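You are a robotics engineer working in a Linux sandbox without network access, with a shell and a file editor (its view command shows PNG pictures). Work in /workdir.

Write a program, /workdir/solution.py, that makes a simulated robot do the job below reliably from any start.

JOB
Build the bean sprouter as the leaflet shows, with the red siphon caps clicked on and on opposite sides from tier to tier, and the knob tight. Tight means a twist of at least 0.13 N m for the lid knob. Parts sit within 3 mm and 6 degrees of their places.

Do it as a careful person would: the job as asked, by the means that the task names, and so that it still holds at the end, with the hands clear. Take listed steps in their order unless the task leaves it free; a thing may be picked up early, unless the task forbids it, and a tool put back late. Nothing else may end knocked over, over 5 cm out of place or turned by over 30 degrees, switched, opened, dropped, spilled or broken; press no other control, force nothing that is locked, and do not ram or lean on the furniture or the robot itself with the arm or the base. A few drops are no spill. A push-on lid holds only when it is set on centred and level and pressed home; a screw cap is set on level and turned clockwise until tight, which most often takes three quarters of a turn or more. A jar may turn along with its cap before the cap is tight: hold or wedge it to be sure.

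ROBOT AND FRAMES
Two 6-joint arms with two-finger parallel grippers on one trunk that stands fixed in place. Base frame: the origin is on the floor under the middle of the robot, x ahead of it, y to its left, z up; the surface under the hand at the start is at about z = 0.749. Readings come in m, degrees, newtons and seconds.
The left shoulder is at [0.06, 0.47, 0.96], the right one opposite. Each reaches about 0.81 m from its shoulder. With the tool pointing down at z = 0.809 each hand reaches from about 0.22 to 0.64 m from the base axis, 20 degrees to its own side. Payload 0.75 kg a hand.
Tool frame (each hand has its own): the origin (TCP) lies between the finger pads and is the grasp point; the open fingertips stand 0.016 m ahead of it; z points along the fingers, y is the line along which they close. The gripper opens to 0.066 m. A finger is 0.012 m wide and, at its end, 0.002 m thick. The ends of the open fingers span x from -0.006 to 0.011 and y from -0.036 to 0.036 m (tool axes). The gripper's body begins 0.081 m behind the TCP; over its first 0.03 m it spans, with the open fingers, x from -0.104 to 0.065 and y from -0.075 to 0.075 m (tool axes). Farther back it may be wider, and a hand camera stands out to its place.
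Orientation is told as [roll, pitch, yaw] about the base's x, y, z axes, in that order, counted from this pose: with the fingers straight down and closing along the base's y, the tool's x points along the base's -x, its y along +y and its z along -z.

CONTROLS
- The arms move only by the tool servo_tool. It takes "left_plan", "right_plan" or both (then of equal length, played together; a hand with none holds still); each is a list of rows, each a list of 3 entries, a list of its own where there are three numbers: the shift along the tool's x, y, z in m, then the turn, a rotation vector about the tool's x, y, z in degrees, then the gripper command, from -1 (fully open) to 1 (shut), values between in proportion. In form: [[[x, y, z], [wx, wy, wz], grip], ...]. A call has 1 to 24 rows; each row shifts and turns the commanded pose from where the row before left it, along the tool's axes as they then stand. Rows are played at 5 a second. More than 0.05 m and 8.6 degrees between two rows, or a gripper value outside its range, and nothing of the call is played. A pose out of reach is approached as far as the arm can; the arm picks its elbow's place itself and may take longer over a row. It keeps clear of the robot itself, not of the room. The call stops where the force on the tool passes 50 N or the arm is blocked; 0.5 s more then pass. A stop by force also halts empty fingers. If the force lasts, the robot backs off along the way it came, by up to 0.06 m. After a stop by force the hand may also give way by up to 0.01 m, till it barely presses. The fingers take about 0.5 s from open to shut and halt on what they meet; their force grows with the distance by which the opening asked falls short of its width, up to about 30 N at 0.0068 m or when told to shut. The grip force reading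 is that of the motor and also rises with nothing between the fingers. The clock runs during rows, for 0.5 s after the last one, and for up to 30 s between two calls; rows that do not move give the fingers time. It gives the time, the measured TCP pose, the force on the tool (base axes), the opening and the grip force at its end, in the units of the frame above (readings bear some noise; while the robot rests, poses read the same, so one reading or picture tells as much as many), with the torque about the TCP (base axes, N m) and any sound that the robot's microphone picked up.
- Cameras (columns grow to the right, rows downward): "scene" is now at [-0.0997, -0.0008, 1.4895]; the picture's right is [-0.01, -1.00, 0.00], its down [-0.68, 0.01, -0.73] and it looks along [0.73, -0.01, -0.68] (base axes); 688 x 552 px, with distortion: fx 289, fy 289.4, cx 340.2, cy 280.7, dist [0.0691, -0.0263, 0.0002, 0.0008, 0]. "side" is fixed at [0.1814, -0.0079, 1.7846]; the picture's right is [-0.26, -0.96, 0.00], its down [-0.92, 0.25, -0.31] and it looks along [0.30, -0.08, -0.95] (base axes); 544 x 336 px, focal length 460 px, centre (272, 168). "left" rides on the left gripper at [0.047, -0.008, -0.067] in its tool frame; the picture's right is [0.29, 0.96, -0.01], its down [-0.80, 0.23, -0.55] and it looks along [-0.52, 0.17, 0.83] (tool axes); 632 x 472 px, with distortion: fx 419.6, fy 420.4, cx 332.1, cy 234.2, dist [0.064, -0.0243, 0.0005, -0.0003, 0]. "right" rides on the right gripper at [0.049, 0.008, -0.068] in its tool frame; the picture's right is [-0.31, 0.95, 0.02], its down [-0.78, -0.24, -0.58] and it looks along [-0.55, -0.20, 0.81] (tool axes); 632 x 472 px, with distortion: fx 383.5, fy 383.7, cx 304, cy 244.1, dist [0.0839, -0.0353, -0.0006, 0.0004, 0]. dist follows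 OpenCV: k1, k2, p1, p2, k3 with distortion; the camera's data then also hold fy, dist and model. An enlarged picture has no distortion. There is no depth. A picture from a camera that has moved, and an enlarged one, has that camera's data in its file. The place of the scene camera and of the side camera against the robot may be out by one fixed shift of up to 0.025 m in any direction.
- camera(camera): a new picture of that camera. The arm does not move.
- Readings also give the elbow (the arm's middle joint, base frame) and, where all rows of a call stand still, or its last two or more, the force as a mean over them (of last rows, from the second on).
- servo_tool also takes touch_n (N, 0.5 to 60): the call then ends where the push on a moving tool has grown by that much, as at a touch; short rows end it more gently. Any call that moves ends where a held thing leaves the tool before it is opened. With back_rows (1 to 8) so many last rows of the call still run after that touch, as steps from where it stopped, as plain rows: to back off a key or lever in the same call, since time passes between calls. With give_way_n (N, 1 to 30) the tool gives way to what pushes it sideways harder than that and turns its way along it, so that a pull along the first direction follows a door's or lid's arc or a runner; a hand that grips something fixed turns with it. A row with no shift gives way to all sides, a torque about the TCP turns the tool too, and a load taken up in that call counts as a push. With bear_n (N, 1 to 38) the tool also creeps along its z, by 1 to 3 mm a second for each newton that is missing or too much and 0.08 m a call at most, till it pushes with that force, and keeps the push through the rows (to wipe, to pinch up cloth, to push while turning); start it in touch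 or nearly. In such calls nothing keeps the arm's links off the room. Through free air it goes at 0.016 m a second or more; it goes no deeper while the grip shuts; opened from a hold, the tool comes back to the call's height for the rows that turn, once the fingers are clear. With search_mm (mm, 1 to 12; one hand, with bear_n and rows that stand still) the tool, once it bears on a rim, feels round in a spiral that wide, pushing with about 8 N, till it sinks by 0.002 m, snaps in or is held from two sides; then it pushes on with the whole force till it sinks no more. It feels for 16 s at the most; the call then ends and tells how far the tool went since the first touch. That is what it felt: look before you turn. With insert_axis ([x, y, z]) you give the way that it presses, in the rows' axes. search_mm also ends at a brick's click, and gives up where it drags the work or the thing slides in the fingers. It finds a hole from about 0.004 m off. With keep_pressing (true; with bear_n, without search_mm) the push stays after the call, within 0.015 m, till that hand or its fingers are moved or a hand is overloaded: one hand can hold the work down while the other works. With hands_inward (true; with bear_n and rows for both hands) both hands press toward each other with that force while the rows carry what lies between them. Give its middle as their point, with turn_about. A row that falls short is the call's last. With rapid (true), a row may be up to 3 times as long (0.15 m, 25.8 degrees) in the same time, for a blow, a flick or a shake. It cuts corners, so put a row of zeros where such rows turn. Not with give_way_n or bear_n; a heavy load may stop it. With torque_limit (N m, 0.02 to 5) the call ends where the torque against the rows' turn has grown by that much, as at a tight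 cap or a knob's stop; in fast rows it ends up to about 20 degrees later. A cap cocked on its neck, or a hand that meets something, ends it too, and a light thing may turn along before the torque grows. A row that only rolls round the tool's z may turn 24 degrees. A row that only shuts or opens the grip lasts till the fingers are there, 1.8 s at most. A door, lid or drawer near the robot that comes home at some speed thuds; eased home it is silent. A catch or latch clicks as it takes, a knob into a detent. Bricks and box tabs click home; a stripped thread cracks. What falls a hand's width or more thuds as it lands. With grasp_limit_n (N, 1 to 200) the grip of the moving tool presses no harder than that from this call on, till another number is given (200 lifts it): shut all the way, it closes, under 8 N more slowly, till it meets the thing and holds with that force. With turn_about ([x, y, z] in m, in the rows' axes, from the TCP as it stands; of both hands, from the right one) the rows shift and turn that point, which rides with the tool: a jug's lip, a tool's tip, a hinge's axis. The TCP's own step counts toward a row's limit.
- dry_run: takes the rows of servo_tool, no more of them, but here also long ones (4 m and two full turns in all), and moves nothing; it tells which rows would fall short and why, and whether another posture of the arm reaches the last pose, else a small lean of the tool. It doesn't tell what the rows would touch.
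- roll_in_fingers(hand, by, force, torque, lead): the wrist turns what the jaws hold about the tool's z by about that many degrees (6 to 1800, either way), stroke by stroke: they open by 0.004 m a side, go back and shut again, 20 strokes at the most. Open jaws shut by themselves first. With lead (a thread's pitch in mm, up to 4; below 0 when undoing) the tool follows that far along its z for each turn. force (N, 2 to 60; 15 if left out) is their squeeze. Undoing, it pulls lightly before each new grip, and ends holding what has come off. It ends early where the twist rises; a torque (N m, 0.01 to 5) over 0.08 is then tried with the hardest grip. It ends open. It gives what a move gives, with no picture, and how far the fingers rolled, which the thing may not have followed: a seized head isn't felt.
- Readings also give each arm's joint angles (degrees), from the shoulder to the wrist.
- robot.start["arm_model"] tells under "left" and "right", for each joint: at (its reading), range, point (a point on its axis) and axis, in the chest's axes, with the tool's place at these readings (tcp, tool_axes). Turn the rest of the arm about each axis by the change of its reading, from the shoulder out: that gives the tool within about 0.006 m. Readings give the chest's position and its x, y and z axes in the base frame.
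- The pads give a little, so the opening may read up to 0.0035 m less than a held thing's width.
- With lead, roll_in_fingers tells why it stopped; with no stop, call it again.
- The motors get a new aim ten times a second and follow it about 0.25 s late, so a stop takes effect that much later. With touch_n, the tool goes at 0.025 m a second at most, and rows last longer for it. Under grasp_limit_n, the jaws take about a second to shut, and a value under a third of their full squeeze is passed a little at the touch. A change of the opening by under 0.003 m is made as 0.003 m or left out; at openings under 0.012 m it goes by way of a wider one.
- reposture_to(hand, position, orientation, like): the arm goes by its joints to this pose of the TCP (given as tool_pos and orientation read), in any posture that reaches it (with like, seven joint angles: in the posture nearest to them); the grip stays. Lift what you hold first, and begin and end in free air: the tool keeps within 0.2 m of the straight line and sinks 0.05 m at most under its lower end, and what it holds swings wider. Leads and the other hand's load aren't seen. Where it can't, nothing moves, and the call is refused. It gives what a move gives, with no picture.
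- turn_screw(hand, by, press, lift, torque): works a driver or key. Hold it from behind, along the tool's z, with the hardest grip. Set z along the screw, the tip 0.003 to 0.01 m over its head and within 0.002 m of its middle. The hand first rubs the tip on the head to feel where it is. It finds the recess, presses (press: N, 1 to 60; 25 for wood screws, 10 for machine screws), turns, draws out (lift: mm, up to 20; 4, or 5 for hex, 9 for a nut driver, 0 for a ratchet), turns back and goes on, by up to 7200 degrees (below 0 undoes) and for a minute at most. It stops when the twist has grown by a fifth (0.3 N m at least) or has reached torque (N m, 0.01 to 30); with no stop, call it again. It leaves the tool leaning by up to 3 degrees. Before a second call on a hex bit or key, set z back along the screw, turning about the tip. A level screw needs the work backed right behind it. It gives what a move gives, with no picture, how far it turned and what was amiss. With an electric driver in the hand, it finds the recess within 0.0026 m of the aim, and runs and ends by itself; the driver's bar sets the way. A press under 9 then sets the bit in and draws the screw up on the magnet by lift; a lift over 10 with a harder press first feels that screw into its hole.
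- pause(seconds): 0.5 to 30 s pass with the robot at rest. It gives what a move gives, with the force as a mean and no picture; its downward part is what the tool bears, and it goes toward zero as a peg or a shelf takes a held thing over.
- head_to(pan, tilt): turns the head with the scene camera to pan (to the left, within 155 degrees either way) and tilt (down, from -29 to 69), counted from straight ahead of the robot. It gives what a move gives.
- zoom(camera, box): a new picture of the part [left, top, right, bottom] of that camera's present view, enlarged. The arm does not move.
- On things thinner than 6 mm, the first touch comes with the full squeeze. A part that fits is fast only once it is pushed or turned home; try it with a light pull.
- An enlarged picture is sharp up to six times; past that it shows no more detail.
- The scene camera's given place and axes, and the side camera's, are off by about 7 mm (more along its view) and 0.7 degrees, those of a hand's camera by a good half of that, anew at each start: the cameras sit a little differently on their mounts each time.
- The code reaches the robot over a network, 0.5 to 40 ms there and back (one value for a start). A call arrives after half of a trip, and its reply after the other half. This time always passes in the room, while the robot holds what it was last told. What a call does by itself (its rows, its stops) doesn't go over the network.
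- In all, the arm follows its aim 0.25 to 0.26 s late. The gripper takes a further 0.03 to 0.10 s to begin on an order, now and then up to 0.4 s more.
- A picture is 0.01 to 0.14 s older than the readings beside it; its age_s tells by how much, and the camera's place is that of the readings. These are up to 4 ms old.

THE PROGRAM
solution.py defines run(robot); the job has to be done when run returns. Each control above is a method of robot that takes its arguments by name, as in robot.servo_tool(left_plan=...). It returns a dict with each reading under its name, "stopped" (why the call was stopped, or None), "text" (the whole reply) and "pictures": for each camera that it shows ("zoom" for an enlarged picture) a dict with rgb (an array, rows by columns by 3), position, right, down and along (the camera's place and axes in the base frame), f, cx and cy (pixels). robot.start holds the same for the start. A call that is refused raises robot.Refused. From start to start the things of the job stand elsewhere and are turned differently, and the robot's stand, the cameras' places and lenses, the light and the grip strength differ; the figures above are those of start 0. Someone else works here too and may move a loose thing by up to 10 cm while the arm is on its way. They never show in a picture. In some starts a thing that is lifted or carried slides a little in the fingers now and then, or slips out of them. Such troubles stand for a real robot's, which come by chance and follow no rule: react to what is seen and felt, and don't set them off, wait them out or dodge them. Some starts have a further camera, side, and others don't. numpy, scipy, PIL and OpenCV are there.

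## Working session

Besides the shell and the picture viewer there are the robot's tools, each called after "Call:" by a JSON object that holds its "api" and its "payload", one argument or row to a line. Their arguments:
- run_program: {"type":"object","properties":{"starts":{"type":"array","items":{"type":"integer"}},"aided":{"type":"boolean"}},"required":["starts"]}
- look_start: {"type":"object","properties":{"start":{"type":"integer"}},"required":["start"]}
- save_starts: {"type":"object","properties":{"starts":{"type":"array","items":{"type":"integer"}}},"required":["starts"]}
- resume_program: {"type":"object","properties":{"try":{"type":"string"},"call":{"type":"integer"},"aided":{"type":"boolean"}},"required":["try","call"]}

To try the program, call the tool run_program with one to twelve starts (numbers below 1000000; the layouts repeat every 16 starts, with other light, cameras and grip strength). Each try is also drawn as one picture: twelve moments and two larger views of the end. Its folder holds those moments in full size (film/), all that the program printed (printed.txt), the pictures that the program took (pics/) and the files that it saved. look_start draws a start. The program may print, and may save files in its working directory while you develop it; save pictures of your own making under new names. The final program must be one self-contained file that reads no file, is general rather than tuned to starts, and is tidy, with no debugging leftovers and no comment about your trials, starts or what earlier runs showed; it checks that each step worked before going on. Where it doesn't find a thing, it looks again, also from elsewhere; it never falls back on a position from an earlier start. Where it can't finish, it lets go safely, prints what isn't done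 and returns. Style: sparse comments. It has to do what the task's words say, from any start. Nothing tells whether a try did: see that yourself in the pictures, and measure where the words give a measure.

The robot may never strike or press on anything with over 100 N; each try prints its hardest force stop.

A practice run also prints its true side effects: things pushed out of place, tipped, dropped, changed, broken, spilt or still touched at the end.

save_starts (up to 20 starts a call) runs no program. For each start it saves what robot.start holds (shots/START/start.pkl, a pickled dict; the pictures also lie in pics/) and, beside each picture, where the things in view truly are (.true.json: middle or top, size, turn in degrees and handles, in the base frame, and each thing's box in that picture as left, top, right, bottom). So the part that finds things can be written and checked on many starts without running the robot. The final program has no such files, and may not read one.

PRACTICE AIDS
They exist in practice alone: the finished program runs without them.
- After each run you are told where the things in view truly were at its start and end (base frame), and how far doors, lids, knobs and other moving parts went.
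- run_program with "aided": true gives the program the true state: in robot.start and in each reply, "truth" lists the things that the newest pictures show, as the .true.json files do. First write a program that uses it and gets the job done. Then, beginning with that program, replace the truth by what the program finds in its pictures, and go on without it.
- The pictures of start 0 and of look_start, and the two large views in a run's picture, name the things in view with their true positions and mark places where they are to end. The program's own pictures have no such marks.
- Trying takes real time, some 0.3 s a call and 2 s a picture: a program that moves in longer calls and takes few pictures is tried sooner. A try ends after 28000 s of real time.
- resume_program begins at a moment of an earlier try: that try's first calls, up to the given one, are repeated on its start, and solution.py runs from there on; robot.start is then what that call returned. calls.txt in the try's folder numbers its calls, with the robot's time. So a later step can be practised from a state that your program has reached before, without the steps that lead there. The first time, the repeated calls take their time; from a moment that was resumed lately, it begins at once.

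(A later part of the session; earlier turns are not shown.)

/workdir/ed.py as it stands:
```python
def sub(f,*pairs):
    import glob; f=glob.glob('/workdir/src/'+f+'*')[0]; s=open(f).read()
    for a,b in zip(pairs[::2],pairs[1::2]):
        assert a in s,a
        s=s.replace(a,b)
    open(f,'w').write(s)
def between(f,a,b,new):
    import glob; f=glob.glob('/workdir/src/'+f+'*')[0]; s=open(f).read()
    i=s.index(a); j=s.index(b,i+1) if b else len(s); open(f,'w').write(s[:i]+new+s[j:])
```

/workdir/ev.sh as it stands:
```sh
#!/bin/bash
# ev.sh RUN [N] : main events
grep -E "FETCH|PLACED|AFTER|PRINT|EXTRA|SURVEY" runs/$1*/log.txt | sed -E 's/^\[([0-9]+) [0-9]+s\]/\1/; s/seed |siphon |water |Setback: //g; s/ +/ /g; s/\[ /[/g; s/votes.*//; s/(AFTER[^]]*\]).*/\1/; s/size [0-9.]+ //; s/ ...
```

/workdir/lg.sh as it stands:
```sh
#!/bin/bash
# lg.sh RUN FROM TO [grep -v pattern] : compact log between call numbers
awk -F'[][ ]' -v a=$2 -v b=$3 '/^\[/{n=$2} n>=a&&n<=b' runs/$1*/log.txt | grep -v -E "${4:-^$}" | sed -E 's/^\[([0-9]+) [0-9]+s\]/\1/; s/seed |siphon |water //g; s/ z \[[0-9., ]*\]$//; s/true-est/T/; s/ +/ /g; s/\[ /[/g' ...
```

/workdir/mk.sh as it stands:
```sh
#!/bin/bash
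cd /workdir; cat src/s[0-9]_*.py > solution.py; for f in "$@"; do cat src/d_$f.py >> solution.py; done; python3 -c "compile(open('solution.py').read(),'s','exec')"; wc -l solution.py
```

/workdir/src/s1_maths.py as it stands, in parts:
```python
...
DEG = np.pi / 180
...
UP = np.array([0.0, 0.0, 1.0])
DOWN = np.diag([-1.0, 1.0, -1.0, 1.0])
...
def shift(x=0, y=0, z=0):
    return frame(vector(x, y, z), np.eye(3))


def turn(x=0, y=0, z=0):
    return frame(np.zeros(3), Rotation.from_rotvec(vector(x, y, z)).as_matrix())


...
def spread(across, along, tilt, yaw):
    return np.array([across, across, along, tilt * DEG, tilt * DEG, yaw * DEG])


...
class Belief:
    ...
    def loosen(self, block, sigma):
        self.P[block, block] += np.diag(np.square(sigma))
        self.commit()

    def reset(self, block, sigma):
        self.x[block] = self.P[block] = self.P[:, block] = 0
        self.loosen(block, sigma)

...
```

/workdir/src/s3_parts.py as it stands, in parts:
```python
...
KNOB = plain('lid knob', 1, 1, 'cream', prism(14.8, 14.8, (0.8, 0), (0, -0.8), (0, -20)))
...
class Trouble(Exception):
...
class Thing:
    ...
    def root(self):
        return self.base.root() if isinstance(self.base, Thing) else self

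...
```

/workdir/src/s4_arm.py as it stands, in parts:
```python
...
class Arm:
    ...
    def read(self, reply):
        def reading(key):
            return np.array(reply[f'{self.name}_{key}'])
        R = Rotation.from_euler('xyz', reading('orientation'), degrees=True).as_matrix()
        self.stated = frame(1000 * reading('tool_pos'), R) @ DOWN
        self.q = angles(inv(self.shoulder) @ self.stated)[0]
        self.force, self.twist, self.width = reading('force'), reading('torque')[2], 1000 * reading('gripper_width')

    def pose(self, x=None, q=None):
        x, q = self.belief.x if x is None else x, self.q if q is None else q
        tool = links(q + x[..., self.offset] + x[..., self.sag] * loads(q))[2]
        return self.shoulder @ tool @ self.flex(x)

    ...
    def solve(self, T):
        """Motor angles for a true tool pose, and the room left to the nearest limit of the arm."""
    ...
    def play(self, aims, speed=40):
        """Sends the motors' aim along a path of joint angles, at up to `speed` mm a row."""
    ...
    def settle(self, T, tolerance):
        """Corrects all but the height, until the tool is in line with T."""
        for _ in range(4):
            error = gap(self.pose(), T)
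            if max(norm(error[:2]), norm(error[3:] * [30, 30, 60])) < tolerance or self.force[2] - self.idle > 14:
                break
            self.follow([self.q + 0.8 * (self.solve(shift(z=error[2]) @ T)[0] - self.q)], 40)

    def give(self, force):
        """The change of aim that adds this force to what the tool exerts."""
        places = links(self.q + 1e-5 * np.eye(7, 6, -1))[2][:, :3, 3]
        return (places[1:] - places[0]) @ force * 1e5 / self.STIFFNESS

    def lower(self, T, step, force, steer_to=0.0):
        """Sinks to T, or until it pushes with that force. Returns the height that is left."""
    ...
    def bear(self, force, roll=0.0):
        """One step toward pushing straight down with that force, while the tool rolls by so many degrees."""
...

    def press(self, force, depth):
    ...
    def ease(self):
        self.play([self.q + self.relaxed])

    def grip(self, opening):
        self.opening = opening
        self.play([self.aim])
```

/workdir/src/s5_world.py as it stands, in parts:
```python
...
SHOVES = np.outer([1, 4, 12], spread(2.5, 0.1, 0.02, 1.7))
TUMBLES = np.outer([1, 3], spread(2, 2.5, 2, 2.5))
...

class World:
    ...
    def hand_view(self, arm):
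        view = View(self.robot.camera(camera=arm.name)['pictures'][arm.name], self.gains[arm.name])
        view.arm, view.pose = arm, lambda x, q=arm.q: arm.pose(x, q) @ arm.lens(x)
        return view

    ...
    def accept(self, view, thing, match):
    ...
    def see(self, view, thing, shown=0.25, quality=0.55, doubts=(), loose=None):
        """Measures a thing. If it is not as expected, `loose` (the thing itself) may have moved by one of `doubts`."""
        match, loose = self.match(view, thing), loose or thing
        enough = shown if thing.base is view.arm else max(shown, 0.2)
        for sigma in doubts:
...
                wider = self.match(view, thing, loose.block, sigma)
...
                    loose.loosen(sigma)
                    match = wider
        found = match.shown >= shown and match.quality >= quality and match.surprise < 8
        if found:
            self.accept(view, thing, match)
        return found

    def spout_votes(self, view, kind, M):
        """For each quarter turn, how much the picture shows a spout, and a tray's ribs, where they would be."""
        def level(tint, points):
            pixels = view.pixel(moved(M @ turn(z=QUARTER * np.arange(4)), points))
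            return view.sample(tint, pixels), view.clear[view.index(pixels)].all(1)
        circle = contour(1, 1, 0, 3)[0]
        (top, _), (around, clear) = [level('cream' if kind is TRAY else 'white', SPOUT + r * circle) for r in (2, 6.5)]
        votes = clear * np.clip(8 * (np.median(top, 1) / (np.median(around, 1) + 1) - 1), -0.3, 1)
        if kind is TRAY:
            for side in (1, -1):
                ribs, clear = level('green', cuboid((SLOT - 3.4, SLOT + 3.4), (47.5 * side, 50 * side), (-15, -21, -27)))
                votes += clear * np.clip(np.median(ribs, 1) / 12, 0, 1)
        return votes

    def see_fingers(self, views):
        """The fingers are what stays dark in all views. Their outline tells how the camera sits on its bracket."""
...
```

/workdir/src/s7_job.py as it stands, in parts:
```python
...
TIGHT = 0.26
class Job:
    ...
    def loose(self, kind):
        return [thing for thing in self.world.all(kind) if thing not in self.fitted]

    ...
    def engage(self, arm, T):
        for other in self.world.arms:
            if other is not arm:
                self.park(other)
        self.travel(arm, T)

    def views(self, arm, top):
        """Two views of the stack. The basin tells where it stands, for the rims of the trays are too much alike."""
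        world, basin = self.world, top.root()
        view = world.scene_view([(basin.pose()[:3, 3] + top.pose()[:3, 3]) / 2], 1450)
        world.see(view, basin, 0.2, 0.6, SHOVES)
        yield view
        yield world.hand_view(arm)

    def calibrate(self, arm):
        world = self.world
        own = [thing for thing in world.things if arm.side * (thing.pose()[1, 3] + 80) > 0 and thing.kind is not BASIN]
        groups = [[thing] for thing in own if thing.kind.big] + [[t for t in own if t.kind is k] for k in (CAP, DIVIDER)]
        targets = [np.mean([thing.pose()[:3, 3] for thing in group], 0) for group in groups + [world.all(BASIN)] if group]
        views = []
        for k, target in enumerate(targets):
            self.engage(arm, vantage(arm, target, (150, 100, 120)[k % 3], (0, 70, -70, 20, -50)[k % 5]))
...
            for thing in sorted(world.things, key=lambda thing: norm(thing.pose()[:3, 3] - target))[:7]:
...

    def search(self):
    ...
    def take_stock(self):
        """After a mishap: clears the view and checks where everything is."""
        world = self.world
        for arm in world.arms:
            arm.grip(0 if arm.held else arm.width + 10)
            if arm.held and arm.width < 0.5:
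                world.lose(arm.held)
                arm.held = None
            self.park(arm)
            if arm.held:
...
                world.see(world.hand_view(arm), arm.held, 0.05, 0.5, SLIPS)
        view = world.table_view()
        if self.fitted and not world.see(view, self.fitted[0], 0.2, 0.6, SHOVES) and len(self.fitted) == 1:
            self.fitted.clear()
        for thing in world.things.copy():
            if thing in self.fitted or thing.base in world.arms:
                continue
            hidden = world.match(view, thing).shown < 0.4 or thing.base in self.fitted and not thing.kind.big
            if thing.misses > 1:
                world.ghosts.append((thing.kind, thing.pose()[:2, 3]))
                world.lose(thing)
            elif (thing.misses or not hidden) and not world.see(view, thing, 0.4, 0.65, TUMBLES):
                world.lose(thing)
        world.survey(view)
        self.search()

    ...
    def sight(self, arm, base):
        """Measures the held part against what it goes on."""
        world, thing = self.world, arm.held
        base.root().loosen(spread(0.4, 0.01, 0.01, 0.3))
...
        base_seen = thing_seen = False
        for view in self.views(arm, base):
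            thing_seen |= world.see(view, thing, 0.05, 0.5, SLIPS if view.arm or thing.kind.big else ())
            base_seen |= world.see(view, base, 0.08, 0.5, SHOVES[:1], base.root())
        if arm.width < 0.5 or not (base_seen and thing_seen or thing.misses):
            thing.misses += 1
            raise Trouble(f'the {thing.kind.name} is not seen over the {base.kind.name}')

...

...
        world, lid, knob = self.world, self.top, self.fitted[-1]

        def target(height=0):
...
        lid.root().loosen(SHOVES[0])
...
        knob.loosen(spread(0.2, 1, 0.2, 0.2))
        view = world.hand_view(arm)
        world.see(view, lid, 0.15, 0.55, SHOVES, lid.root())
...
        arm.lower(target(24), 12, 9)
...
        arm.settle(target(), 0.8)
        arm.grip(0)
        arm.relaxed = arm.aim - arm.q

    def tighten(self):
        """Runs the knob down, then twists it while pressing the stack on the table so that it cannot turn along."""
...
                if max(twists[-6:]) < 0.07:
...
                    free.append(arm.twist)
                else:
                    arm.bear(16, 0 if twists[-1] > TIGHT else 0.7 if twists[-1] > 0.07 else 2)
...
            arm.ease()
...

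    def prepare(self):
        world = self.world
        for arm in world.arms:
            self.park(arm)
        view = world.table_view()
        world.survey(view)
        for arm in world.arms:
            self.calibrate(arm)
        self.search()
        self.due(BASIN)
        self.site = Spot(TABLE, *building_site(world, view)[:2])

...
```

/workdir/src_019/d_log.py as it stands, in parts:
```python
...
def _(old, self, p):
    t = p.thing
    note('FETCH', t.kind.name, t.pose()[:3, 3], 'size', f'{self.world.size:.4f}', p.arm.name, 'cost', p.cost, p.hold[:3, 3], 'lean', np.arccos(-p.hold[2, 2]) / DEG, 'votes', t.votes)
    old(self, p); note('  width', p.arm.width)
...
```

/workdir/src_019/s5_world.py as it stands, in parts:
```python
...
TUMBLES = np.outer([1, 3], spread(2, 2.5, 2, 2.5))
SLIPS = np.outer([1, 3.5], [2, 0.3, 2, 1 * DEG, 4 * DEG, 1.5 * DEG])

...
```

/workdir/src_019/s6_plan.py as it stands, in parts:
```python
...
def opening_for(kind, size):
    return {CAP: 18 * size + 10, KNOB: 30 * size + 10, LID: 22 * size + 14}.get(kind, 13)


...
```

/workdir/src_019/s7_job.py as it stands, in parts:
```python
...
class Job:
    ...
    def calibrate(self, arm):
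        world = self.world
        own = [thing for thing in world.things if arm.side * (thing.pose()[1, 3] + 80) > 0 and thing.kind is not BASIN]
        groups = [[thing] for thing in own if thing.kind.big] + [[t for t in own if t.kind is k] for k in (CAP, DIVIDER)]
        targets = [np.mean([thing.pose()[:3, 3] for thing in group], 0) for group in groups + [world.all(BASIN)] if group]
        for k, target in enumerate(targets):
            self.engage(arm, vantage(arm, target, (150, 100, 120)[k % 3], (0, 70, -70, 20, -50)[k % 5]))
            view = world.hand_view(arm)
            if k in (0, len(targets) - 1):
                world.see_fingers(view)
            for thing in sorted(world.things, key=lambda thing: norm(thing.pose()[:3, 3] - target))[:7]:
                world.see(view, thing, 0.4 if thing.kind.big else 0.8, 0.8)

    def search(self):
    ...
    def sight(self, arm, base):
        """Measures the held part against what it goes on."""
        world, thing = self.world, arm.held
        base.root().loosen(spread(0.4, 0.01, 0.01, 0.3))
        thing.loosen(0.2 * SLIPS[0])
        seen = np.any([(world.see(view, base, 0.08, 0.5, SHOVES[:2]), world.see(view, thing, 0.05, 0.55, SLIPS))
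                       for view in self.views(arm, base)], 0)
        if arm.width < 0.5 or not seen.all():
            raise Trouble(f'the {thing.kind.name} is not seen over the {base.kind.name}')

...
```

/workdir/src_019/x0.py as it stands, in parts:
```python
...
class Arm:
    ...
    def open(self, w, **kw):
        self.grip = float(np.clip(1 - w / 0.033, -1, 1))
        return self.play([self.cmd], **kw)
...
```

```bash
cd /workdir && cat > /tmp/e.py <<'EOF'
exec(open('ed.py').read())
sub('s5', "SLIPS = np.outer([1, 3.5], [2, 0.3, 2, 1 * DEG, 4 * DEG, 1.5 * DEG])", "SLIPS = np.outer([1, 1.8], [1.5, 0.2, 2.2, 0.6 * DEG, 3 * DEG, 0.6 * DEG])")
between('s5', "        for sigma in doubts:", "    def spout_votes", '''        for sigma in doubts:
            if (match.quality < 0.7 or match.surprise > 4) and match.shown >= enough:
                wider = self.match(view, thing, loose.block, sigma)
                needed = max((0.95 if match.surprise > 4 else 1.25) * match.quality * match.shown, enough)
                if wider.quality > 0.82 and wider.surprise < 4 and wider.quality * wider.shown > needed:
                    loose.loosen(sigma)
                    match = wider
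        found = match.shown >= shown and match.quality >= quality and match.surprise < 8
        if found:
            self.accept(view, thing, match)
        return found

''')
sub('s4', "        self.play([self.aim + self.give(np.clip(0.6 * (self.force - force * UP), -4, 4)) + roll * self.ROLL])\n",
"""        excess = self.force - np.clip(self.force, [-9, -9, force], [9, 9, force])
        self.play([self.aim + self.give(np.clip(0.6 * excess, -4, 4)) + roll * self.ROLL])
""")
sub('s7', """        for k, target in enumerate(targets):
""", """        views = []
        for k, target in enumerate(targets):
""", """            view = world.hand_view(arm)
            if k in (0, len(targets) - 1):
                world.see_fingers(view)
""", """            views.append(world.hand_view(arm))
""", """                world.see(view, thing, 0.4 if thing.kind.big else 0.8, 0.8)
""", """                world.see(views[-1], thing, 0.4 if thing.kind.big else 0.8, 0.8)
        world.see_fingers(views)
""", "                arm.held.loosen(SLIPS[0])\n", "                self.belief.reset(arm.held.block, SLIPS[0])\n",
"thing.loosen(0.2 * SLIPS[0])", "thing.loosen(0.3 * SLIPS[0])")
between('s7', "    def take_knob", "    def prepare", '''    def take_knob(self, arm):
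        """Grips the knob with the wrist wound back."""
        world, lid, knob = self.world, self.top, self.fitted[-1]

        def target(height=0):
            T = shift(*knob.pose()[:3, 3] + height * UP) @ DOWN
            return T @ turn(z=-150 * DEG - arm.solve(T)[0][5])
        self.engage(arm, target(50))
        lid.root().loosen(SHOVES[0])
        lid.loosen(spread(0.7, 0.1, 0.05, 3))
        knob.loosen(spread(0.2, 1, 0.2, 0.2))
        view = world.hand_view(arm)
        world.see(view, lid, 0.15, 0.55, SHOVES, lid.root())
        if not world.see(view, knob):
            raise Trouble('the lid knob is not on its stud')
        arm.opening = opening_for(KNOB, world.size) + 4
        arm.lower(target(24), 12, 9)
        arm.settle(target(), 1)
        if arm.lower(target(1), 7, 9) > 4:
            raise Trouble('the fingers did not get round the lid knob')
        arm.settle(target(), 0.8)
        arm.grip(0)
        arm.relaxed = arm.aim - arm.q

    def tighten(self):
        """Runs the knob down, then twists it while pressing the stack on the table so that it cannot turn along."""
        knob, free = self.fitted[-1], [0.04] * 3
        arm = max(self.world.arms, key=lambda arm: arm.solve(shift(*knob.pose()[:3, 3]) @ DOWN)[1])
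        for _ in range(7):
            self.take_knob(arm)
            twists = [0]
            while arm.q[5] < 145 * DEG and len(twists) < 100 and min(twists[-2:]) < TIGHT:
                if max(twists[-6:]) < 0.07:
                    arm.bear(6, 16 if len(twists) > 2 else 1.5)
                    free.append(arm.twist)
                else:
                    arm.bear(16, 0 if twists[-1] > TIGHT else 0.7 if twists[-1] > 0.07 else 2)
                twists.append(arm.twist - np.percentile(free, 40))
            arm.ease()
            arm.grip(60)
            if min(twists[-2:]) >= TIGHT:
                self.fast.append(knob)
                return

''')
EOF
python3 /tmp/e.py && ./mk.sh log && sed -i 's/np.arccos(-p.hold\[2, 2\])/np.arccos(np.clip(-p.hold[2, 2], -1, 1))/' src/d_log.py && ./mk.sh log
```

```text
1466 solution.py
1466 solution.py
```

Call:
{"api": "run_program", "payload": {
  "starts": [48,49,50,51,52,53,54,55],
  "aided": true
}}

```text
start 48: the program ran to its end; ended at 807 s after 762 calls; force stops 0; side effects: none; picture: runs/021_start48/film.png
truly, at the start (base frame, m): sprouter basin middle [0.501, -0.119, 0.772], turned 106.0 degrees; seed tray middle [0.527, 0.276, 0.788], turned 31.0 degrees; seed divider middle [0.575, -0.252, 0.781], turned 95.0 degrees; seed tray middle [0.521, 0.121, 0.788], turned 91.0 degrees; seed divider middle [0.572, -0.319, 0.781], turned 103.0 degrees; seed tray middle [0.392, 0.121, 0.788], turned 176.0 degrees; seed divider middle [0.594, -0.377, 0.781], turned -128.0 degrees; water tank middle [0.445, -0.449, 0.789], turned -90.0 degrees; sprouter lid middle [0.371, 0.252, 0.783], turned -100.0 degrees; siphon cap middle [0.363, -0.284, 0.778], turned 17.0 degrees; siphon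 cap middle [0.392, -0.323, 0.778], turned -41.0 degrees; siphon cap middle [0.425, -0.274, 0.778], turned -115.0 degrees; siphon cap middle [0.437, -0.325, 0.778], turned 171.0 degrees; lid knob middle [0.562, -0.429, 0.778], turned 116.0 degrees; seed tray board middle [0.455, 0.195, 0.758], turned -96.0 degrees; fittings board middle [0.507, -0.362, 0.763], turned -77.0 degrees
truly, at the end (base frame, m): sprouter basin middle [0.358, -0.063, 0.772], turned 88.0 degrees; seed tray middle [0.358, -0.064, 0.844], turned -93.0 degrees; seed divider middle [0.357, -0.076, 0.878], turned 87.0 degrees; seed tray middle [0.358, -0.064, 0.809], turned 88.0 degrees; seed divider middle [0.358, -0.052, 0.844], turned 87.0 degrees; seed tray middle [0.357, -0.064, 0.878], turned 87.0 degrees; seed divider middle [0.358, -0.075, 0.809], turned -92.0 degrees; water tank middle [0.357, -0.064, 0.913], turned -94.0 degrees; sprouter lid middle [0.357, -0.065, 0.942], turned -94.0 degrees; siphon cap middle [0.356, -0.091, 0.841], turned 35.0 degrees; siphon cap middle [0.359, -0.037, 0.876], turned -7.0 degrees; siphon cap middle [0.355, -0.091, 0.91], turned -100.0 degrees; siphon cap middle [0.359, -0.037, 0.806], turned -155.0 degrees; lid knob middle [0.357, -0.065, 0.956], turned 97.0 degrees; kitchen scale tare button middle [0.326, 0.412, 0.768], slid to -0.0 (shut 0.0, open 0.002); kitchen scale middle [0.396, 0.487, 0.758], turned -75.0 degrees
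truly, parts that move: kitchen scale tare button slides from 0 (shut) to 2 (open) mm: -0 at the start, -0 to -0 on the way, -0 at the end
The sprouter is built.

start 49: the program ran to its end; ended at 750 s after 709 calls; force stops 0; side effects: none; picture: runs/021_start49/film.png
truly, at the start (base frame, m): sprouter basin middle [0.448, -0.24, 0.77], turned 1.0 degrees; seed tray middle [0.418, 0.076, 0.789], turned -33.0 degrees; seed divider middle [0.512, -0.352, 0.779], turned -94.0 degrees; seed tray middle [0.43, 0.224, 0.789], turned -61.0 degrees; seed divider middle [0.527, -0.397, 0.779], turned 76.0 degrees; seed tray middle [0.596, 0.183, 0.789], turned -34.0 degrees; seed divider middle [0.509, -0.449, 0.779], turned 77.0 degrees; water tank middle [0.583, 0.03, 0.789], turned -104.0 degrees; sprouter lid middle [0.418, -0.5, 0.782], turned 159.0 degrees; siphon cap middle [0.324, -0.363, 0.777], turned -21.0 degrees; siphon cap middle [0.363, -0.391, 0.777], turned 33.0 degrees; siphon cap middle [0.387, -0.356, 0.777], turned 151.0 degrees; siphon cap middle [0.411, -0.393, 0.777], turned -73.0 degrees; lid knob middle [0.496, -0.532, 0.777], turned -26.0 degrees; seed tray board middle [0.511, 0.134, 0.759], turned -98.0 degrees; fittings board middle [0.458, -0.45, 0.762], turned -84.0 degrees
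truly, at the end (base frame, m): sprouter basin middle [0.361, -0.079, 0.77], turned -3.0 degrees; seed tray middle [0.361, -0.08, 0.873], turned 85.0 degrees; seed divider middle [0.362, -0.068, 0.84], turned -94.0 degrees; seed tray middle [0.361, -0.08, 0.806], turned 86.0 degrees; seed divider middle [0.361, -0.091, 0.806], turned 86.0 degrees; seed tray middle [0.361, -0.08, 0.84], turned -94.0 degrees; seed divider middle [0.36, -0.091, 0.873], turned 85.0 degrees; water tank middle [0.361, -0.08, 0.907], turned -96.0 degrees; sprouter lid middle [0.361, -0.08, 0.935], turned 173.0 degrees; siphon cap middle [0.359, -0.106, 0.837], turned 6.0 degrees; siphon cap middle [0.364, -0.054, 0.871], turned 72.0 degrees; siphon cap middle [0.358, -0.106, 0.904], turned 171.0 degrees; siphon cap middle [0.363, -0.054, 0.804], turned -35.0 degrees; lid knob middle [0.361, -0.08, 0.949], turned -139.0 degrees; kitchen scale tare button middle [0.437, 0.459, 0.767], slid to -0.0 (shut 0.0, open 0.002); fittings board middle [0.458, -0.45, 0.762], turned -84.0 degrees
truly, parts that move: kitchen scale tare button slides from 0 (shut) to 2 (open) mm: -0 at the start, -0 to -0 on the way, -0 at the end
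The sprouter is built.

start 50: the program ran to its end; ended at 792 s after 736 calls; force stops 0; side effects: none; picture: runs/021_start50/film.png
truly, at the start (base frame, m): sprouter basin middle [0.426, -0.062, 0.765], turned 164.0 degrees; seed tray middle [0.333, 0.175, 0.783], turned 70.0 degrees; seed divider middle [0.475, -0.224, 0.775], turned 86.0 degrees; seed tray middle [0.477, 0.322, 0.783], turned 158.0 degrees; seed divider middle [0.447, -0.279, 0.775], turned -52.0 degrees; seed tray middle [0.325, 0.323, 0.783], turned 98.0 degrees; seed divider middle [0.456, -0.353, 0.775], turned 89.0 degrees; water tank middle [0.485, 0.185, 0.783], turned -18.0 degrees; sprouter lid middle [0.326, -0.364, 0.778], turned 75.0 degrees; siphon cap middle [0.302, -0.17, 0.772], turned -86.0 degrees; siphon cap middle [0.288, -0.255, 0.772], turned -53.0 degrees; siphon cap middle [0.352, -0.178, 0.772], turned 95.0 degrees; siphon cap middle [0.37, -0.222, 0.772], turned -52.0 degrees; lid knob middle [0.46, -0.402, 0.772], turned 78.0 degrees; fittings board middle [0.395, -0.3, 0.756], turned -94.0 degrees; seed tray board middle [0.409, 0.248, 0.751], turned -97.0 degrees
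truly, at the end (base frame, m): sprouter basin middle [0.308, -0.029, 0.765], turned 180.0 degrees; seed tray middle [0.308, -0.029, 0.805], turned 90.0 degrees; seed divider middle [0.308, -0.041, 0.805], turned 90.0 degrees; seed tray middle [0.308, -0.03, 0.877], turned 89.0 degrees; seed divider middle [0.309, -0.043, 0.877], turned -91.0 degrees; seed tray middle [0.308, -0.03, 0.841], turned -90.0 degrees; seed divider middle [0.309, -0.018, 0.841], turned 90.0 degrees; water tank middle [0.308, -0.031, 0.914], turned -91.0 degrees; sprouter lid middle [0.308, -0.031, 0.944], turned 89.0 degrees; siphon cap middle [0.308, -0.059, 0.911], turned -80.0 degrees; siphon cap middle [0.309, -0.002, 0.874], turned -41.0 degrees; siphon cap middle [0.309, -0.001, 0.802], turned 111.0 degrees; siphon cap middle [0.308, -0.058, 0.838], turned -34.0 degrees; lid knob middle [0.308, -0.031, 0.959], turned 119.0 degrees; kitchen scale tare button middle [0.332, 0.543, 0.76], slid to -0.0 (shut 0.0, open 0.002); kitchen scale middle [0.42, 0.594, 0.75], turned -92.0 degrees
truly, parts that move: kitchen scale tare button slides from 0 (shut) to 2 (open) mm: -0 at the start, -0 to -0 on the way, -0 at the end
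The sprouter is built.

start 51: the program ran to its end; ended at 743 s after 717 calls; force stops 0; side effects: none; picture: runs/021_start51/film.png
truly, at the start (base frame, m): sprouter basin middle [0.507, -0.046, 0.764], turned -14.0 degrees; seed tray middle [0.531, 0.324, 0.782], turned 38.0 degrees; seed divider middle [0.514, -0.258, 0.773], turned 103.0 degrees; seed tray middle [0.377, 0.33, 0.782], turned 169.0 degrees; seed divider middle [0.503, -0.301, 0.773], turned 116.0 degrees; seed tray middle [0.499, 0.175, 0.782], turned 76.0 degrees; seed divider middle [0.493, -0.335, 0.773], turned 100.0 degrees; water tank middle [0.369, 0.198, 0.782], turned -9.0 degrees; sprouter lid middle [0.329, -0.394, 0.775], turned -86.0 degrees; siphon cap middle [0.346, -0.21, 0.77], turned -83.0 degrees; siphon cap middle [0.311, -0.289, 0.77], turned 73.0 degrees; siphon cap middle [0.385, -0.205, 0.77], turned -58.0 degrees; siphon cap middle [0.385, -0.255, 0.77], turned -119.0 degrees; lid knob middle [0.475, -0.433, 0.77], turned -171.0 degrees; fittings board middle [0.426, -0.331, 0.755], turned -95.0 degrees; seed tray board middle [0.447, 0.265, 0.751], turned -98.0 degrees
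truly, at the end (base frame, m): sprouter basin middle [0.316, -0.033, 0.764], turned 0.0 degrees; seed tray middle [0.317, -0.034, 0.835], turned -91.0 degrees; seed divider middle [0.316, -0.045, 0.801], turned 89.0 degrees; seed tray middle [0.317, -0.034, 0.87], turned 89.0 degrees; seed divider middle [0.318, -0.022, 0.835], turned 89.0 degrees; seed tray middle [0.317, -0.033, 0.801], turned 89.0 degrees; seed divider middle [0.317, -0.046, 0.87], turned 89.0 degrees; water tank middle [0.317, -0.035, 0.904], turned -91.0 degrees; sprouter lid middle [0.317, -0.035, 0.933], turned -2.0 degrees; siphon cap middle [0.316, -0.062, 0.901], turned -36.0 degrees; siphon cap middle [0.317, -0.007, 0.798], turned 98.0 degrees; siphon cap middle [0.317, -0.008, 0.867], turned -22.0 degrees; siphon cap middle [0.316, -0.061, 0.832], turned -90.0 degrees; lid knob middle [0.317, -0.035, 0.947], turned -11.0 degrees; kitchen scale tare button middle [0.37, 0.549, 0.76], slid to -0.0 (shut 0.0, open 0.002); kitchen scale middle [0.458, 0.601, 0.75], turned -92.0 degrees
truly, parts that move: kitchen scale tare button slides from 0 (shut) to 2 (open) mm: -0 at the start, -0 to -0 on the way, -0 at the end
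The sprouter is built.

start 52: the program ran to its end; ended at 833 s after 777 calls; force stops 0; side effects: none; picture: runs/021_start52/film.png
truly, at the start (base frame, m): sprouter basin middle [0.505, -0.048, 0.774], turned -168.0 degrees; seed tray middle [0.39, 0.106, 0.791], turned 87.0 degrees; seed divider middle [0.531, -0.341, 0.784], turned -67.0 degrees; seed tray middle [0.374, 0.268, 0.791], turned 18.0 degrees; seed divider middle [0.555, -0.391, 0.784], turned -48.0 degrees; seed tray middle [0.513, 0.293, 0.791], turned -87.0 degrees; seed divider middle [0.548, -0.457, 0.784], turned 95.0 degrees; water tank middle [0.529, 0.125, 0.791], turned 3.0 degrees; sprouter lid middle [0.413, -0.494, 0.787], turned 134.0 degrees; siphon cap middle [0.36, -0.342, 0.781], turned -126.0 degrees; siphon cap middle [0.336, -0.367, 0.781], turned -38.0 degrees; siphon cap middle [0.419, -0.304, 0.781], turned 131.0 degrees; siphon cap middle [0.418, -0.353, 0.781], turned -59.0 degrees; lid knob middle [0.521, -0.526, 0.781], turned 77.0 degrees; seed tray board middle [0.459, 0.201, 0.759], turned -84.0 degrees; fittings board middle [0.478, -0.427, 0.764], turned -86.0 degrees
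truly, at the end (base frame, m): sprouter basin middle [0.356, -0.07, 0.774], turned -97.0 degrees; seed tray middle [0.355, -0.072, 0.891], turned 82.0 degrees; seed divider middle [0.355, -0.083, 0.815], turned -97.0 degrees; seed tray middle [0.355, -0.071, 0.815], turned 83.0 degrees; seed divider middle [0.353, -0.084, 0.891], turned -98.0 degrees; seed tray middle [0.355, -0.071, 0.853], turned -97.0 degrees; seed divider middle [0.357, -0.058, 0.853], turned 82.0 degrees; water tank middle [0.355, -0.072, 0.929], turned -98.0 degrees; sprouter lid middle [0.355, -0.073, 0.961], turned 172.0 degrees; siphon cap middle [0.351, -0.102, 0.926], turned -110.0 degrees; siphon cap middle [0.351, -0.1, 0.85], turned -12.0 degrees; siphon cap middle [0.359, -0.042, 0.888], turned 157.0 degrees; siphon cap middle [0.359, -0.041, 0.812], turned -26.0 degrees; lid knob middle [0.355, -0.073, 0.977], turned -85.0 degrees; kitchen scale tare button middle [0.369, 0.493, 0.767], slid to -0.0 (shut 0.0, open 0.002); kitchen scale middle [0.455, 0.549, 0.757], turned -89.0 degrees
truly, parts that move: kitchen scale tare button slides from 0 (shut) to 2 (open) mm: -0 at the start, -0 to -0 on the way, -0 at the end
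The sprouter is built.

start 53: the program ran to its end; ended at 863 s after 804 calls; force stops 0; side effects: none; picture: runs/021_start53/film.png
truly, at the start (base frame, m): sprouter basin middle [0.523, -0.116, 0.772], turned 44.0 degrees; seed tray middle [0.363, 0.111, 0.789], turned 105.0 degrees; seed divider middle [0.573, -0.301, 0.782], turned 99.0 degrees; seed tray middle [0.344, 0.245, 0.789], turned -160.0 degrees; seed divider middle [0.579, -0.338, 0.782], turned 109.0 degrees; seed tray middle [0.515, 0.132, 0.789], turned 3.0 degrees; seed divider middle [0.578, -0.407, 0.782], turned -115.0 degrees; water tank middle [0.494, 0.289, 0.789], turned -160.0 degrees; sprouter lid middle [0.419, -0.428, 0.785], turned 70.0 degrees; siphon cap middle [0.367, -0.262, 0.779], turned -34.0 degrees; siphon cap middle [0.362, -0.315, 0.779], turned 10.0 degrees; siphon cap middle [0.424, -0.277, 0.779], turned -91.0 degrees; siphon cap middle [0.43, -0.333, 0.779], turned -1.0 degrees; lid knob middle [0.566, -0.446, 0.779], turned 84.0 degrees; seed tray board middle [0.427, 0.197, 0.757], turned -84.0 degrees; fittings board middle [0.493, -0.377, 0.762], turned -85.0 degrees
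truly, at the end (base frame, m): sprouter basin middle [0.349, -0.058, 0.772], turned 89.0 degrees; seed tray middle [0.349, -0.059, 0.813], turned -91.0 degrees; seed divider middle [0.349, -0.071, 0.851], turned 89.0 degrees; seed tray middle [0.348, -0.059, 0.851], turned 89.0 degrees; seed divider middle [0.349, -0.046, 0.89], turned 88.0 degrees; seed tray middle [0.348, -0.059, 0.89], turned -92.0 degrees; seed divider middle [0.35, -0.045, 0.813], turned -91.0 degrees; water tank middle [0.348, -0.059, 0.928], turned 87.0 degrees; sprouter lid middle [0.348, -0.059, 0.96], turned 87.0 degrees; siphon cap middle [0.349, -0.029, 0.848], turned -7.0 degrees; siphon cap middle [0.347, -0.089, 0.886], turned 31.0 degrees; siphon cap middle [0.35, -0.029, 0.925], turned -77.0 degrees; siphon cap middle [0.348, -0.088, 0.81], turned 31.0 degrees; lid knob middle [0.348, -0.059, 0.976], turned 17.0 degrees; kitchen scale tare button middle [0.318, 0.494, 0.765], slid to -0.0 (shut 0.0, open 0.002); kitchen scale middle [0.398, 0.558, 0.755], turned -84.0 degrees
truly, parts that move: kitchen scale tare button slides from 0 (shut) to 2 (open) mm: -0 at the start, -0 to -0 on the way, -0 at the end
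Setback: the left arm was stopped: stopped in row 1 (left hand): the held thing left the tool; the commanded pose is now the measured one
The sprouter is built.

start 54: the program ran to its end; ended at 838 s after 825 calls; force stops 0; side effects: none; picture: runs/021_start54/film.png
truly, at the start (base frame, m): sprouter basin middle [0.547, 0.002, 0.779], turned 120.0 degrees; seed tray middle [0.309, 0.288, 0.796], turned 8.0 degrees; seed divider middle [0.546, -0.132, 0.789], turned -88.0 degrees; seed tray middle [0.303, 0.422, 0.796], turned -86.0 degrees; seed divider middle [0.559, -0.2, 0.789], turned -109.0 degrees; seed tray middle [0.408, -0.298, 0.797], turned -159.0 degrees; seed divider middle [0.554, -0.259, 0.789], turned -116.0 degrees; water tank middle [0.473, 0.45, 0.796], turned -90.0 degrees; sprouter lid middle [0.484, 0.286, 0.79], turned 28.0 degrees; siphon cap middle [0.364, -0.142, 0.786], turned -44.0 degrees; siphon cap middle [0.343, -0.2, 0.786], turned -141.0 degrees; siphon cap middle [0.403, -0.143, 0.786], turned 12.0 degrees; siphon cap middle [0.404, -0.184, 0.786], turned 83.0 degrees; lid knob middle [0.568, -0.326, 0.786], turned 157.0 degrees; fittings board middle [0.478, -0.245, 0.77], turned -76.0 degrees; seed tray board middle [0.408, 0.357, 0.765], turned -85.0 degrees
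truly, at the end (base frame, m): sprouter basin middle [0.337, -0.031, 0.779], turned 86.0 degrees; seed tray middle [0.337, -0.031, 0.818], turned 86.0 degrees; seed divider middle [0.335, -0.044, 0.89], turned -95.0 degrees; seed tray middle [0.337, -0.032, 0.854], turned -95.0 degrees; seed divider middle [0.338, -0.019, 0.854], turned -95.0 degrees; seed tray middle [0.336, -0.032, 0.89], turned 85.0 degrees; seed divider middle [0.336, -0.043, 0.818], turned -94.0 degrees; water tank middle [0.336, -0.032, 0.926], turned -96.0 degrees; sprouter lid middle [0.336, -0.032, 0.956], turned -6.0 degrees; siphon cap middle [0.333, -0.06, 0.923], turned 154.0 degrees; siphon cap middle [0.339, -0.003, 0.815], turned -136.0 degrees; siphon cap middle [0.339, -0.004, 0.887], turned -49.0 degrees; siphon cap middle [0.334, -0.06, 0.851], turned 105.0 degrees; lid knob middle [0.336, -0.032, 0.971], turned -68.0 degrees; kitchen scale tare button middle [0.297, 0.613, 0.774], slid to -0.0 (shut 0.0, open 0.002); kitchen scale middle [0.377, 0.677, 0.764], turned -84.0 degrees
truly, parts that move: kitchen scale tare button slides from 0 (shut) to 2 (open) mm: -0 at the start, -0 to -0 on the way, -0 at the end
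Setback: the lid knob is not seen over the lid
The sprouter is built.

start 55: the program ran to its end; ended at 765 s after 733 calls; force stops 0; side effects: none; picture: runs/021_start55/film.png
truly, at the start (base frame, m): sprouter basin middle [0.483, -0.13, 0.764], turned -23.0 degrees; seed tray middle [0.555, 0.225, 0.781], turned 27.0 degrees; seed divider middle [0.505, -0.275, 0.773], turned -56.0 degrees; seed tray middle [0.391, 0.1, 0.781], turned 73.0 degrees; seed divider middle [0.494, -0.326, 0.773], turned 89.0 degrees; seed tray middle [0.517, 0.047, 0.781], turned 68.0 degrees; seed divider middle [0.493, -0.376, 0.773], turned 110.0 degrees; water tank middle [0.39, 0.243, 0.781], turned -90.0 degrees; sprouter lid middle [0.343, -0.402, 0.776], turned 164.0 degrees; siphon cap middle [0.3, -0.258, 0.771], turned 46.0 degrees; siphon cap middle [0.299, -0.301, 0.771], turned 135.0 degrees; siphon cap middle [0.36, -0.266, 0.771], turned 85.0 degrees; siphon cap middle [0.375, -0.322, 0.771], turned -137.0 degrees; lid knob middle [0.497, -0.415, 0.771], turned -139.0 degrees; fittings board middle [0.423, -0.351, 0.755], turned -91.0 degrees; seed tray board middle [0.471, 0.151, 0.751], turned -95.0 degrees
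truly, at the end (base frame, m): sprouter basin middle [0.328, -0.068, 0.764], turned 0.0 degrees; seed tray middle [0.327, -0.069, 0.835], turned -91.0 degrees; seed divider middle [0.326, -0.08, 0.869], turned -92.0 degrees; seed tray middle [0.327, -0.069, 0.869], turned 88.0 degrees; seed divider middle [0.328, -0.08, 0.801], turned 89.0 degrees; seed tray middle [0.327, -0.068, 0.801], turned 89.0 degrees; seed divider middle [0.327, -0.058, 0.835], turned 89.0 degrees; water tank middle [0.326, -0.069, 0.903], turned -92.0 degrees; sprouter lid middle [0.326, -0.07, 0.932], turned 177.0 degrees; siphon cap middle [0.328, -0.042, 0.798], turned 63.0 degrees; siphon cap middle [0.328, -0.043, 0.867], turned 159.0 degrees; siphon cap middle [0.326, -0.095, 0.832], turned 99.0 degrees; siphon cap middle [0.325, -0.096, 0.901], turned -100.0 degrees; lid knob middle [0.326, -0.07, 0.946], turned -13.0 degrees; kitchen scale tare button middle [0.403, 0.511, 0.76], slid to -0.0 (shut 0.0, open 0.002); fittings board middle [0.423, -0.352, 0.755], turned -91.0 degrees
truly, parts that move: kitchen scale tare button slides from 0 (shut) to 2 (open) mm: -0 at the start, -0 to -0 on the way, -0 at the end
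Setback: the lid is not where it was
The sprouter is built.
```

View /workdir/runs/021_start53/film.png

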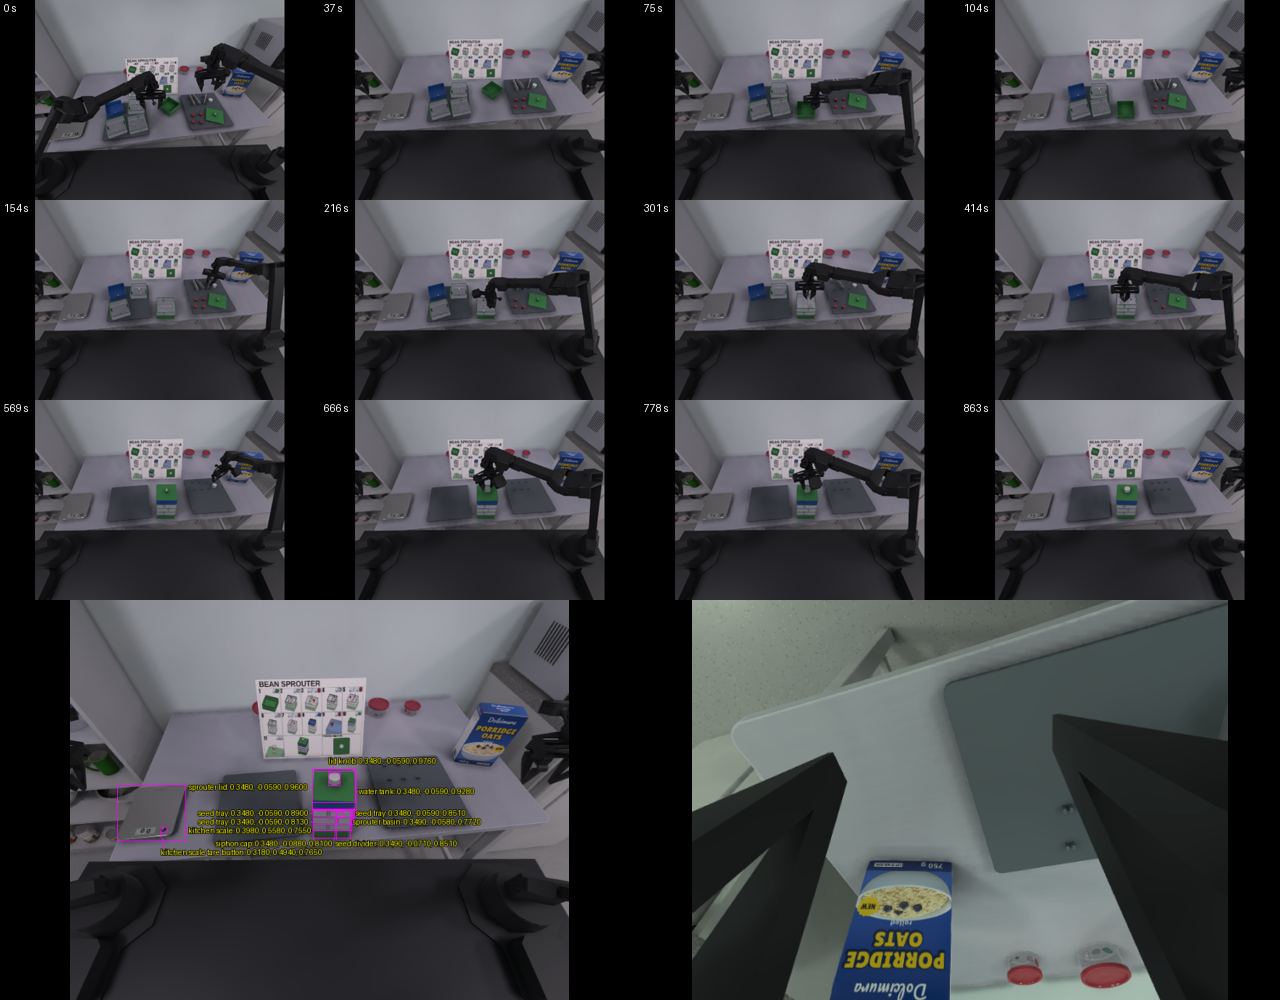

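```bash
cd /workdir && cp -r src src_021 && ./mk.sh >/dev/null && cp solution.py solution_021_clean.py; ./ev.sh 021_start53 | grep -B3 -A4 "PRINT the" | cut -c1-110; n=$(./ev.sh 021_start54 | grep "PRINT the lid" | cut -d' ' -f1); W=150 ./lg.sh 021_start54 $((n-12)) $((n+30)) "lower|settle|basin";  n=$(./ev.sh 020_start45 | grep "PRINT the" | cut -d' ' -f1); W=150 ./lg.sh 020_start45 $((n-10)) $((n+1)) "lower|settle"
```

```text
53 FETCH tray [513.3 129.5 811.9 ] left cost 0.1 [-57.2 3. -5.0] lean 0.0 
69 EXTRA {'stopped': 'stopped in row 1 (left hand): the held thing left the tool; the commanded pose is now th
69 PLACED tray [168.5 190.4 21.3 0.5 0.0 93.4] slip [0. 0. 0. 0. 0. 0.]
69 PRINT the left arm was stopped: stopped in row 1 (left hand): the held thing left the tool; the commanded p
75 SURVEY v75 found 1 [('tray', array([502., 131., 813.]))] missing []
75 FETCH tray [360.4 108.3 813.7] left cost 0.3 [-56.9 3. -4.9] lean 0.0 
107 PLACED tray [0.0 -0.1 0.5 -0.1 -0.1 0.0] slip [0.2 0.2 1.1 -0.1 -0.2 0.0]
112 AFTER tray [0.1 -0.1 0.7 -0.1 0.2 0.1]
642 v642 right lid knob held q0.82 s0.61 z0.6 [0.38 -0.25 -0.37 0.28 0.23 0.01] T [-6.4 -6.6 1.3] yaw -24.6 tilt 0/0.7
642 width 28.2
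644 v644 scene lid q1.00 s0.82 z1.8 [0.66 0.08 -0.29 -0.01 0.11 -0.01] T [-3.3 -3.9 0.4] yaw -0.3 tilt 0/0.1
645 v645 right lid knob held q0.61 s0.62 z1.0 [0.34 -0.49 -0.39 0.24 0.27 -0.03] T [-2.8 -3.3 0.5] yaw -24.2 tilt 1/0.3
645 v645 right lid knob held q0.62 s0.61 z0.6 [0.5 -0.61 -0.41 0.88 0.82 -0.01] T [-2.8 -3.3 0.5] yaw -24.2 tilt 1/0.3
645 v645 right lid knob held q0.62 s0.61 z0.4 [0.55 -0.65 -0.4 1.14 1.06 0.03] T [-2.8 -3.3 0.5] yaw -24.2 tilt 1/0.3
645 v645 right lid q1.00 s0.48 z0.9 [0.28 -0.29 -0.56 0.03 -0.04 -0.1 ] T [-3.3 -4. 0.2] yaw -0.3 tilt 0/0.1
649 v649 scene lid q1.00 s0.49 z1.3 [0.47 0.03 -0.13 0.01 0.02 -0. ] T [-3.3 -4. 0.4] yaw -0.2 tilt 0/0.0
650 v650 right lid knob held q0.48 s0.61 z0.6 [-0.08 0.21 0.3 -0.26 -0.14 0.03] T [-3.1 -4. 0.7] yaw -25.0 tilt 1/0.1
650 v650 right lid knob held q0.55 s0.60 z1.7 [-1.23 1.55 1.78 -2.92 -2.94 0.17] T [-3.1 -4. 0.7] yaw -25.0 tilt 1/0.1
650 v650 right lid knob held q0.60 s0.62 z1.6 [-1.84 1.59 1.95 -2.83 -4.86 0.24] T [-3.1 -4. 0.7] yaw -25.0 tilt 1/0.1
650 v650 right lid q1.00 s0.21 z0.4 [0.04 -0.05 -0.15 -0.01 -0.02 -0.01] T [-3.5 -4.1 0.4] yaw -0.3 tilt 0/0.0
650 PLACED lid knob [-0.43 -0.02 18.23 0.05 -0.14 -0.25] slip [-0.53 0.06 0.47 -0.27 1.17 0.04]
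650 PRINT Setback: the lid knob is not seen over the lid
654 v654 right lid knob held q0.67 s0.60 z0.8 [0.06 -0.15 0.43 -1.19 -1.38 -0. ] T [-9.7 -1.1 0.5] yaw -26.9 tilt 6/6.5
654 v654 right lid knob held q0.67 s0.61 z0.6 [0.02 -0.14 0.41 -1.3 -1.54 -0. ] T [-9.7 -1.1 0.5] yaw -26.9 tilt 6/6.5
654 v654 right lid knob held q0.71 s0.62 z0.7 [-0.2 -0.01 0.24 -2.52 -2.41 0.01] T [-9.7 -1.1 0.5] yaw -26.9 tilt 6/6.5
657 SURVEY v657 found 0 [] missing []
659 v659 scene lid knob held q1.00 s0.18 z0.8 [0.87 0.12 -0.07 -0.01 -0.09 0.01] T [-2.4 -3.1 -2.3] yaw -29.8 tilt 4/0.5
659 v659 scene lid q1.00 s0.88 z1.3 [0.39 -0.01 -0.3 -0. 0.09 0.01] T [-3.4 -4. 0.6] yaw -0.3 tilt 0/0.0
660 v660 right lid knob held q0.59 s0.61 z1.9 [0.3 -0.28 -1.28 0.71 0.58 0.02] T [-2.5 -3.9 -2.1] yaw -29.8 tilt 4/0.6
660 v660 right lid knob held q0.58 s0.60 z0.9 [0.57 -0.48 -1.48 1.32 1.39 -0. ] T [-2.5 -3.9 -2.1] yaw -29.8 tilt 4/0.6
660 v660 right lid knob held q0.58 s0.60 z0.5 [0.56 -0.48 -1.44 1.41 1.37 0.05] T [-2.5 -3.9 -2.1] yaw -29.8 tilt 4/0.6
660 v660 right lid q1.00 s0.49 z1.2 [0.49 0.4 0.06 0.11 -0.09 -0.1 ] T [-3.3 -4. 0.5] yaw -0.3 tilt 0/0.1
664 v664 scene lid knob held q0.61 s0.18 z0.3 [0.11 -0.01 -0.13 -0.1 -0.07 0. ] T [-2.7 -3. -1.3] yaw -30.2 tilt 4/0.1
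664 v664 scene lid q1.00 s0.57 z1.0 [0.36 -0.02 -0.13 0.01 0. -0.01] T [-3.3 -4.1 0.5] yaw -0.3 tilt 0/0.1
665 v665 right lid knob held q0.77 s0.61 z1.7 [0.4 -0.6 -0.95 1.1 0.82 -0.02] T [-2.8 -3.1 -1.1] yaw -30.2 tilt 4/0.2
665 v665 right lid q1.00 s0.24 z1.1 [0.21 0.16 -0.33 0.02 -0.05 0. ] T [-3.4 -4.1 0.5] yaw -0.3 tilt 0/0.1
676 PLACED lid knob [-0.99 0.25 3.71 1.05 -0.93 0.08] slip [-0.79 -0.03 1.49 -0.19 -0.07 0.11]
680 v680 scene lid q1.00 s0.77 z2.6 [-0.24 -0.33 -0.35 0.01 0.12 -0.05] T [-4.3 -4. 0.6] yaw -0.2 tilt 0/0.1
430 v430 right tank held q1.00 s0.30 z0.7 [-0.24 0.02 -0.59 0.39 -0.29 -0.28] T [-1.7 -1.2 0. ] yaw -0.8 tilt 1/0.7
430 width 1.6
432 v432 scene basin q1.00 s0.32 z0.6 [-0.14 -0.09 -0.03 -0. -0. 0.16] T [1. -0.1 1.1] yaw 0.1 tilt 0/0.0
432 v432 scene tank held q1.00 s0.19 z0.8 [0.74 -0.5 -0.91 0.06 0.44 0.04] T [0.9 0.6 -0.7] yaw -0.4 tilt 1/0.7
432 v432 scene tray q0.73 s0.33 z1.1 [0.19 0.12 0.01 -0. 0. 0.09] T [1.6 -1. -0.6] yaw -0.6 tilt 0/0.1
433 v433 right tank held q0.97 s0.30 z1.2 [0.13 -0.02 0.17 -0.4 -0.1 -0.04] T [0.7 0.1 -0.1] yaw -0.5 tilt 1/1.2
433 v433 right tray q1.00 s0.10 z1.3 [0.21 1.1 -0.12 0.16 -0.05 0.08] T [1.4 -0.8 -0.6] yaw -0.6 tilt 0/0.1
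437 v437 scene basin q1.00 s0.32 z0.4 [0.15 0.09 -0.02 -0. -0. -0.01] T [0.7 0.2 1.1] yaw -0.2 tilt 0/0.0
437 v437 scene tank held q1.00 s0.14 z0.6 [-0.07 -0.15 0.2 0.08 0.16 -0.05] T [1.1 -0.1 -0.3] yaw -0.8 tilt 0/0.2
437 v437 scene tray q0.00 s0.04 z0.0 [-0. 0. 0. 0. 0. 0.] T [1.4 -1. -0.6] yaw -0.7 tilt 0/0.1
438 v438 right tank held q1.00 s0.30 z0.8 [0.06 -0. 0.05 -0.25 -0.08 0.03] T [0.9 -0.1 -0.3] yaw -0.8 tilt 0/0.4
438 v438 right tray q0.00 s0.03 z0.8 [0.1 0.31 -0.08 0.02 -0.01 0.05] T [1.4 -1. -0.7] yaw -0.7 tilt 0/0.1
438 PLACED tank [0.57 0.12 14.07 -0.06 0.19 0.16] slip [-0.29 -0.02 0.44 -0.32 0.12 0.29]
438 PRINT Setback: the tank is not seen over the tray
```

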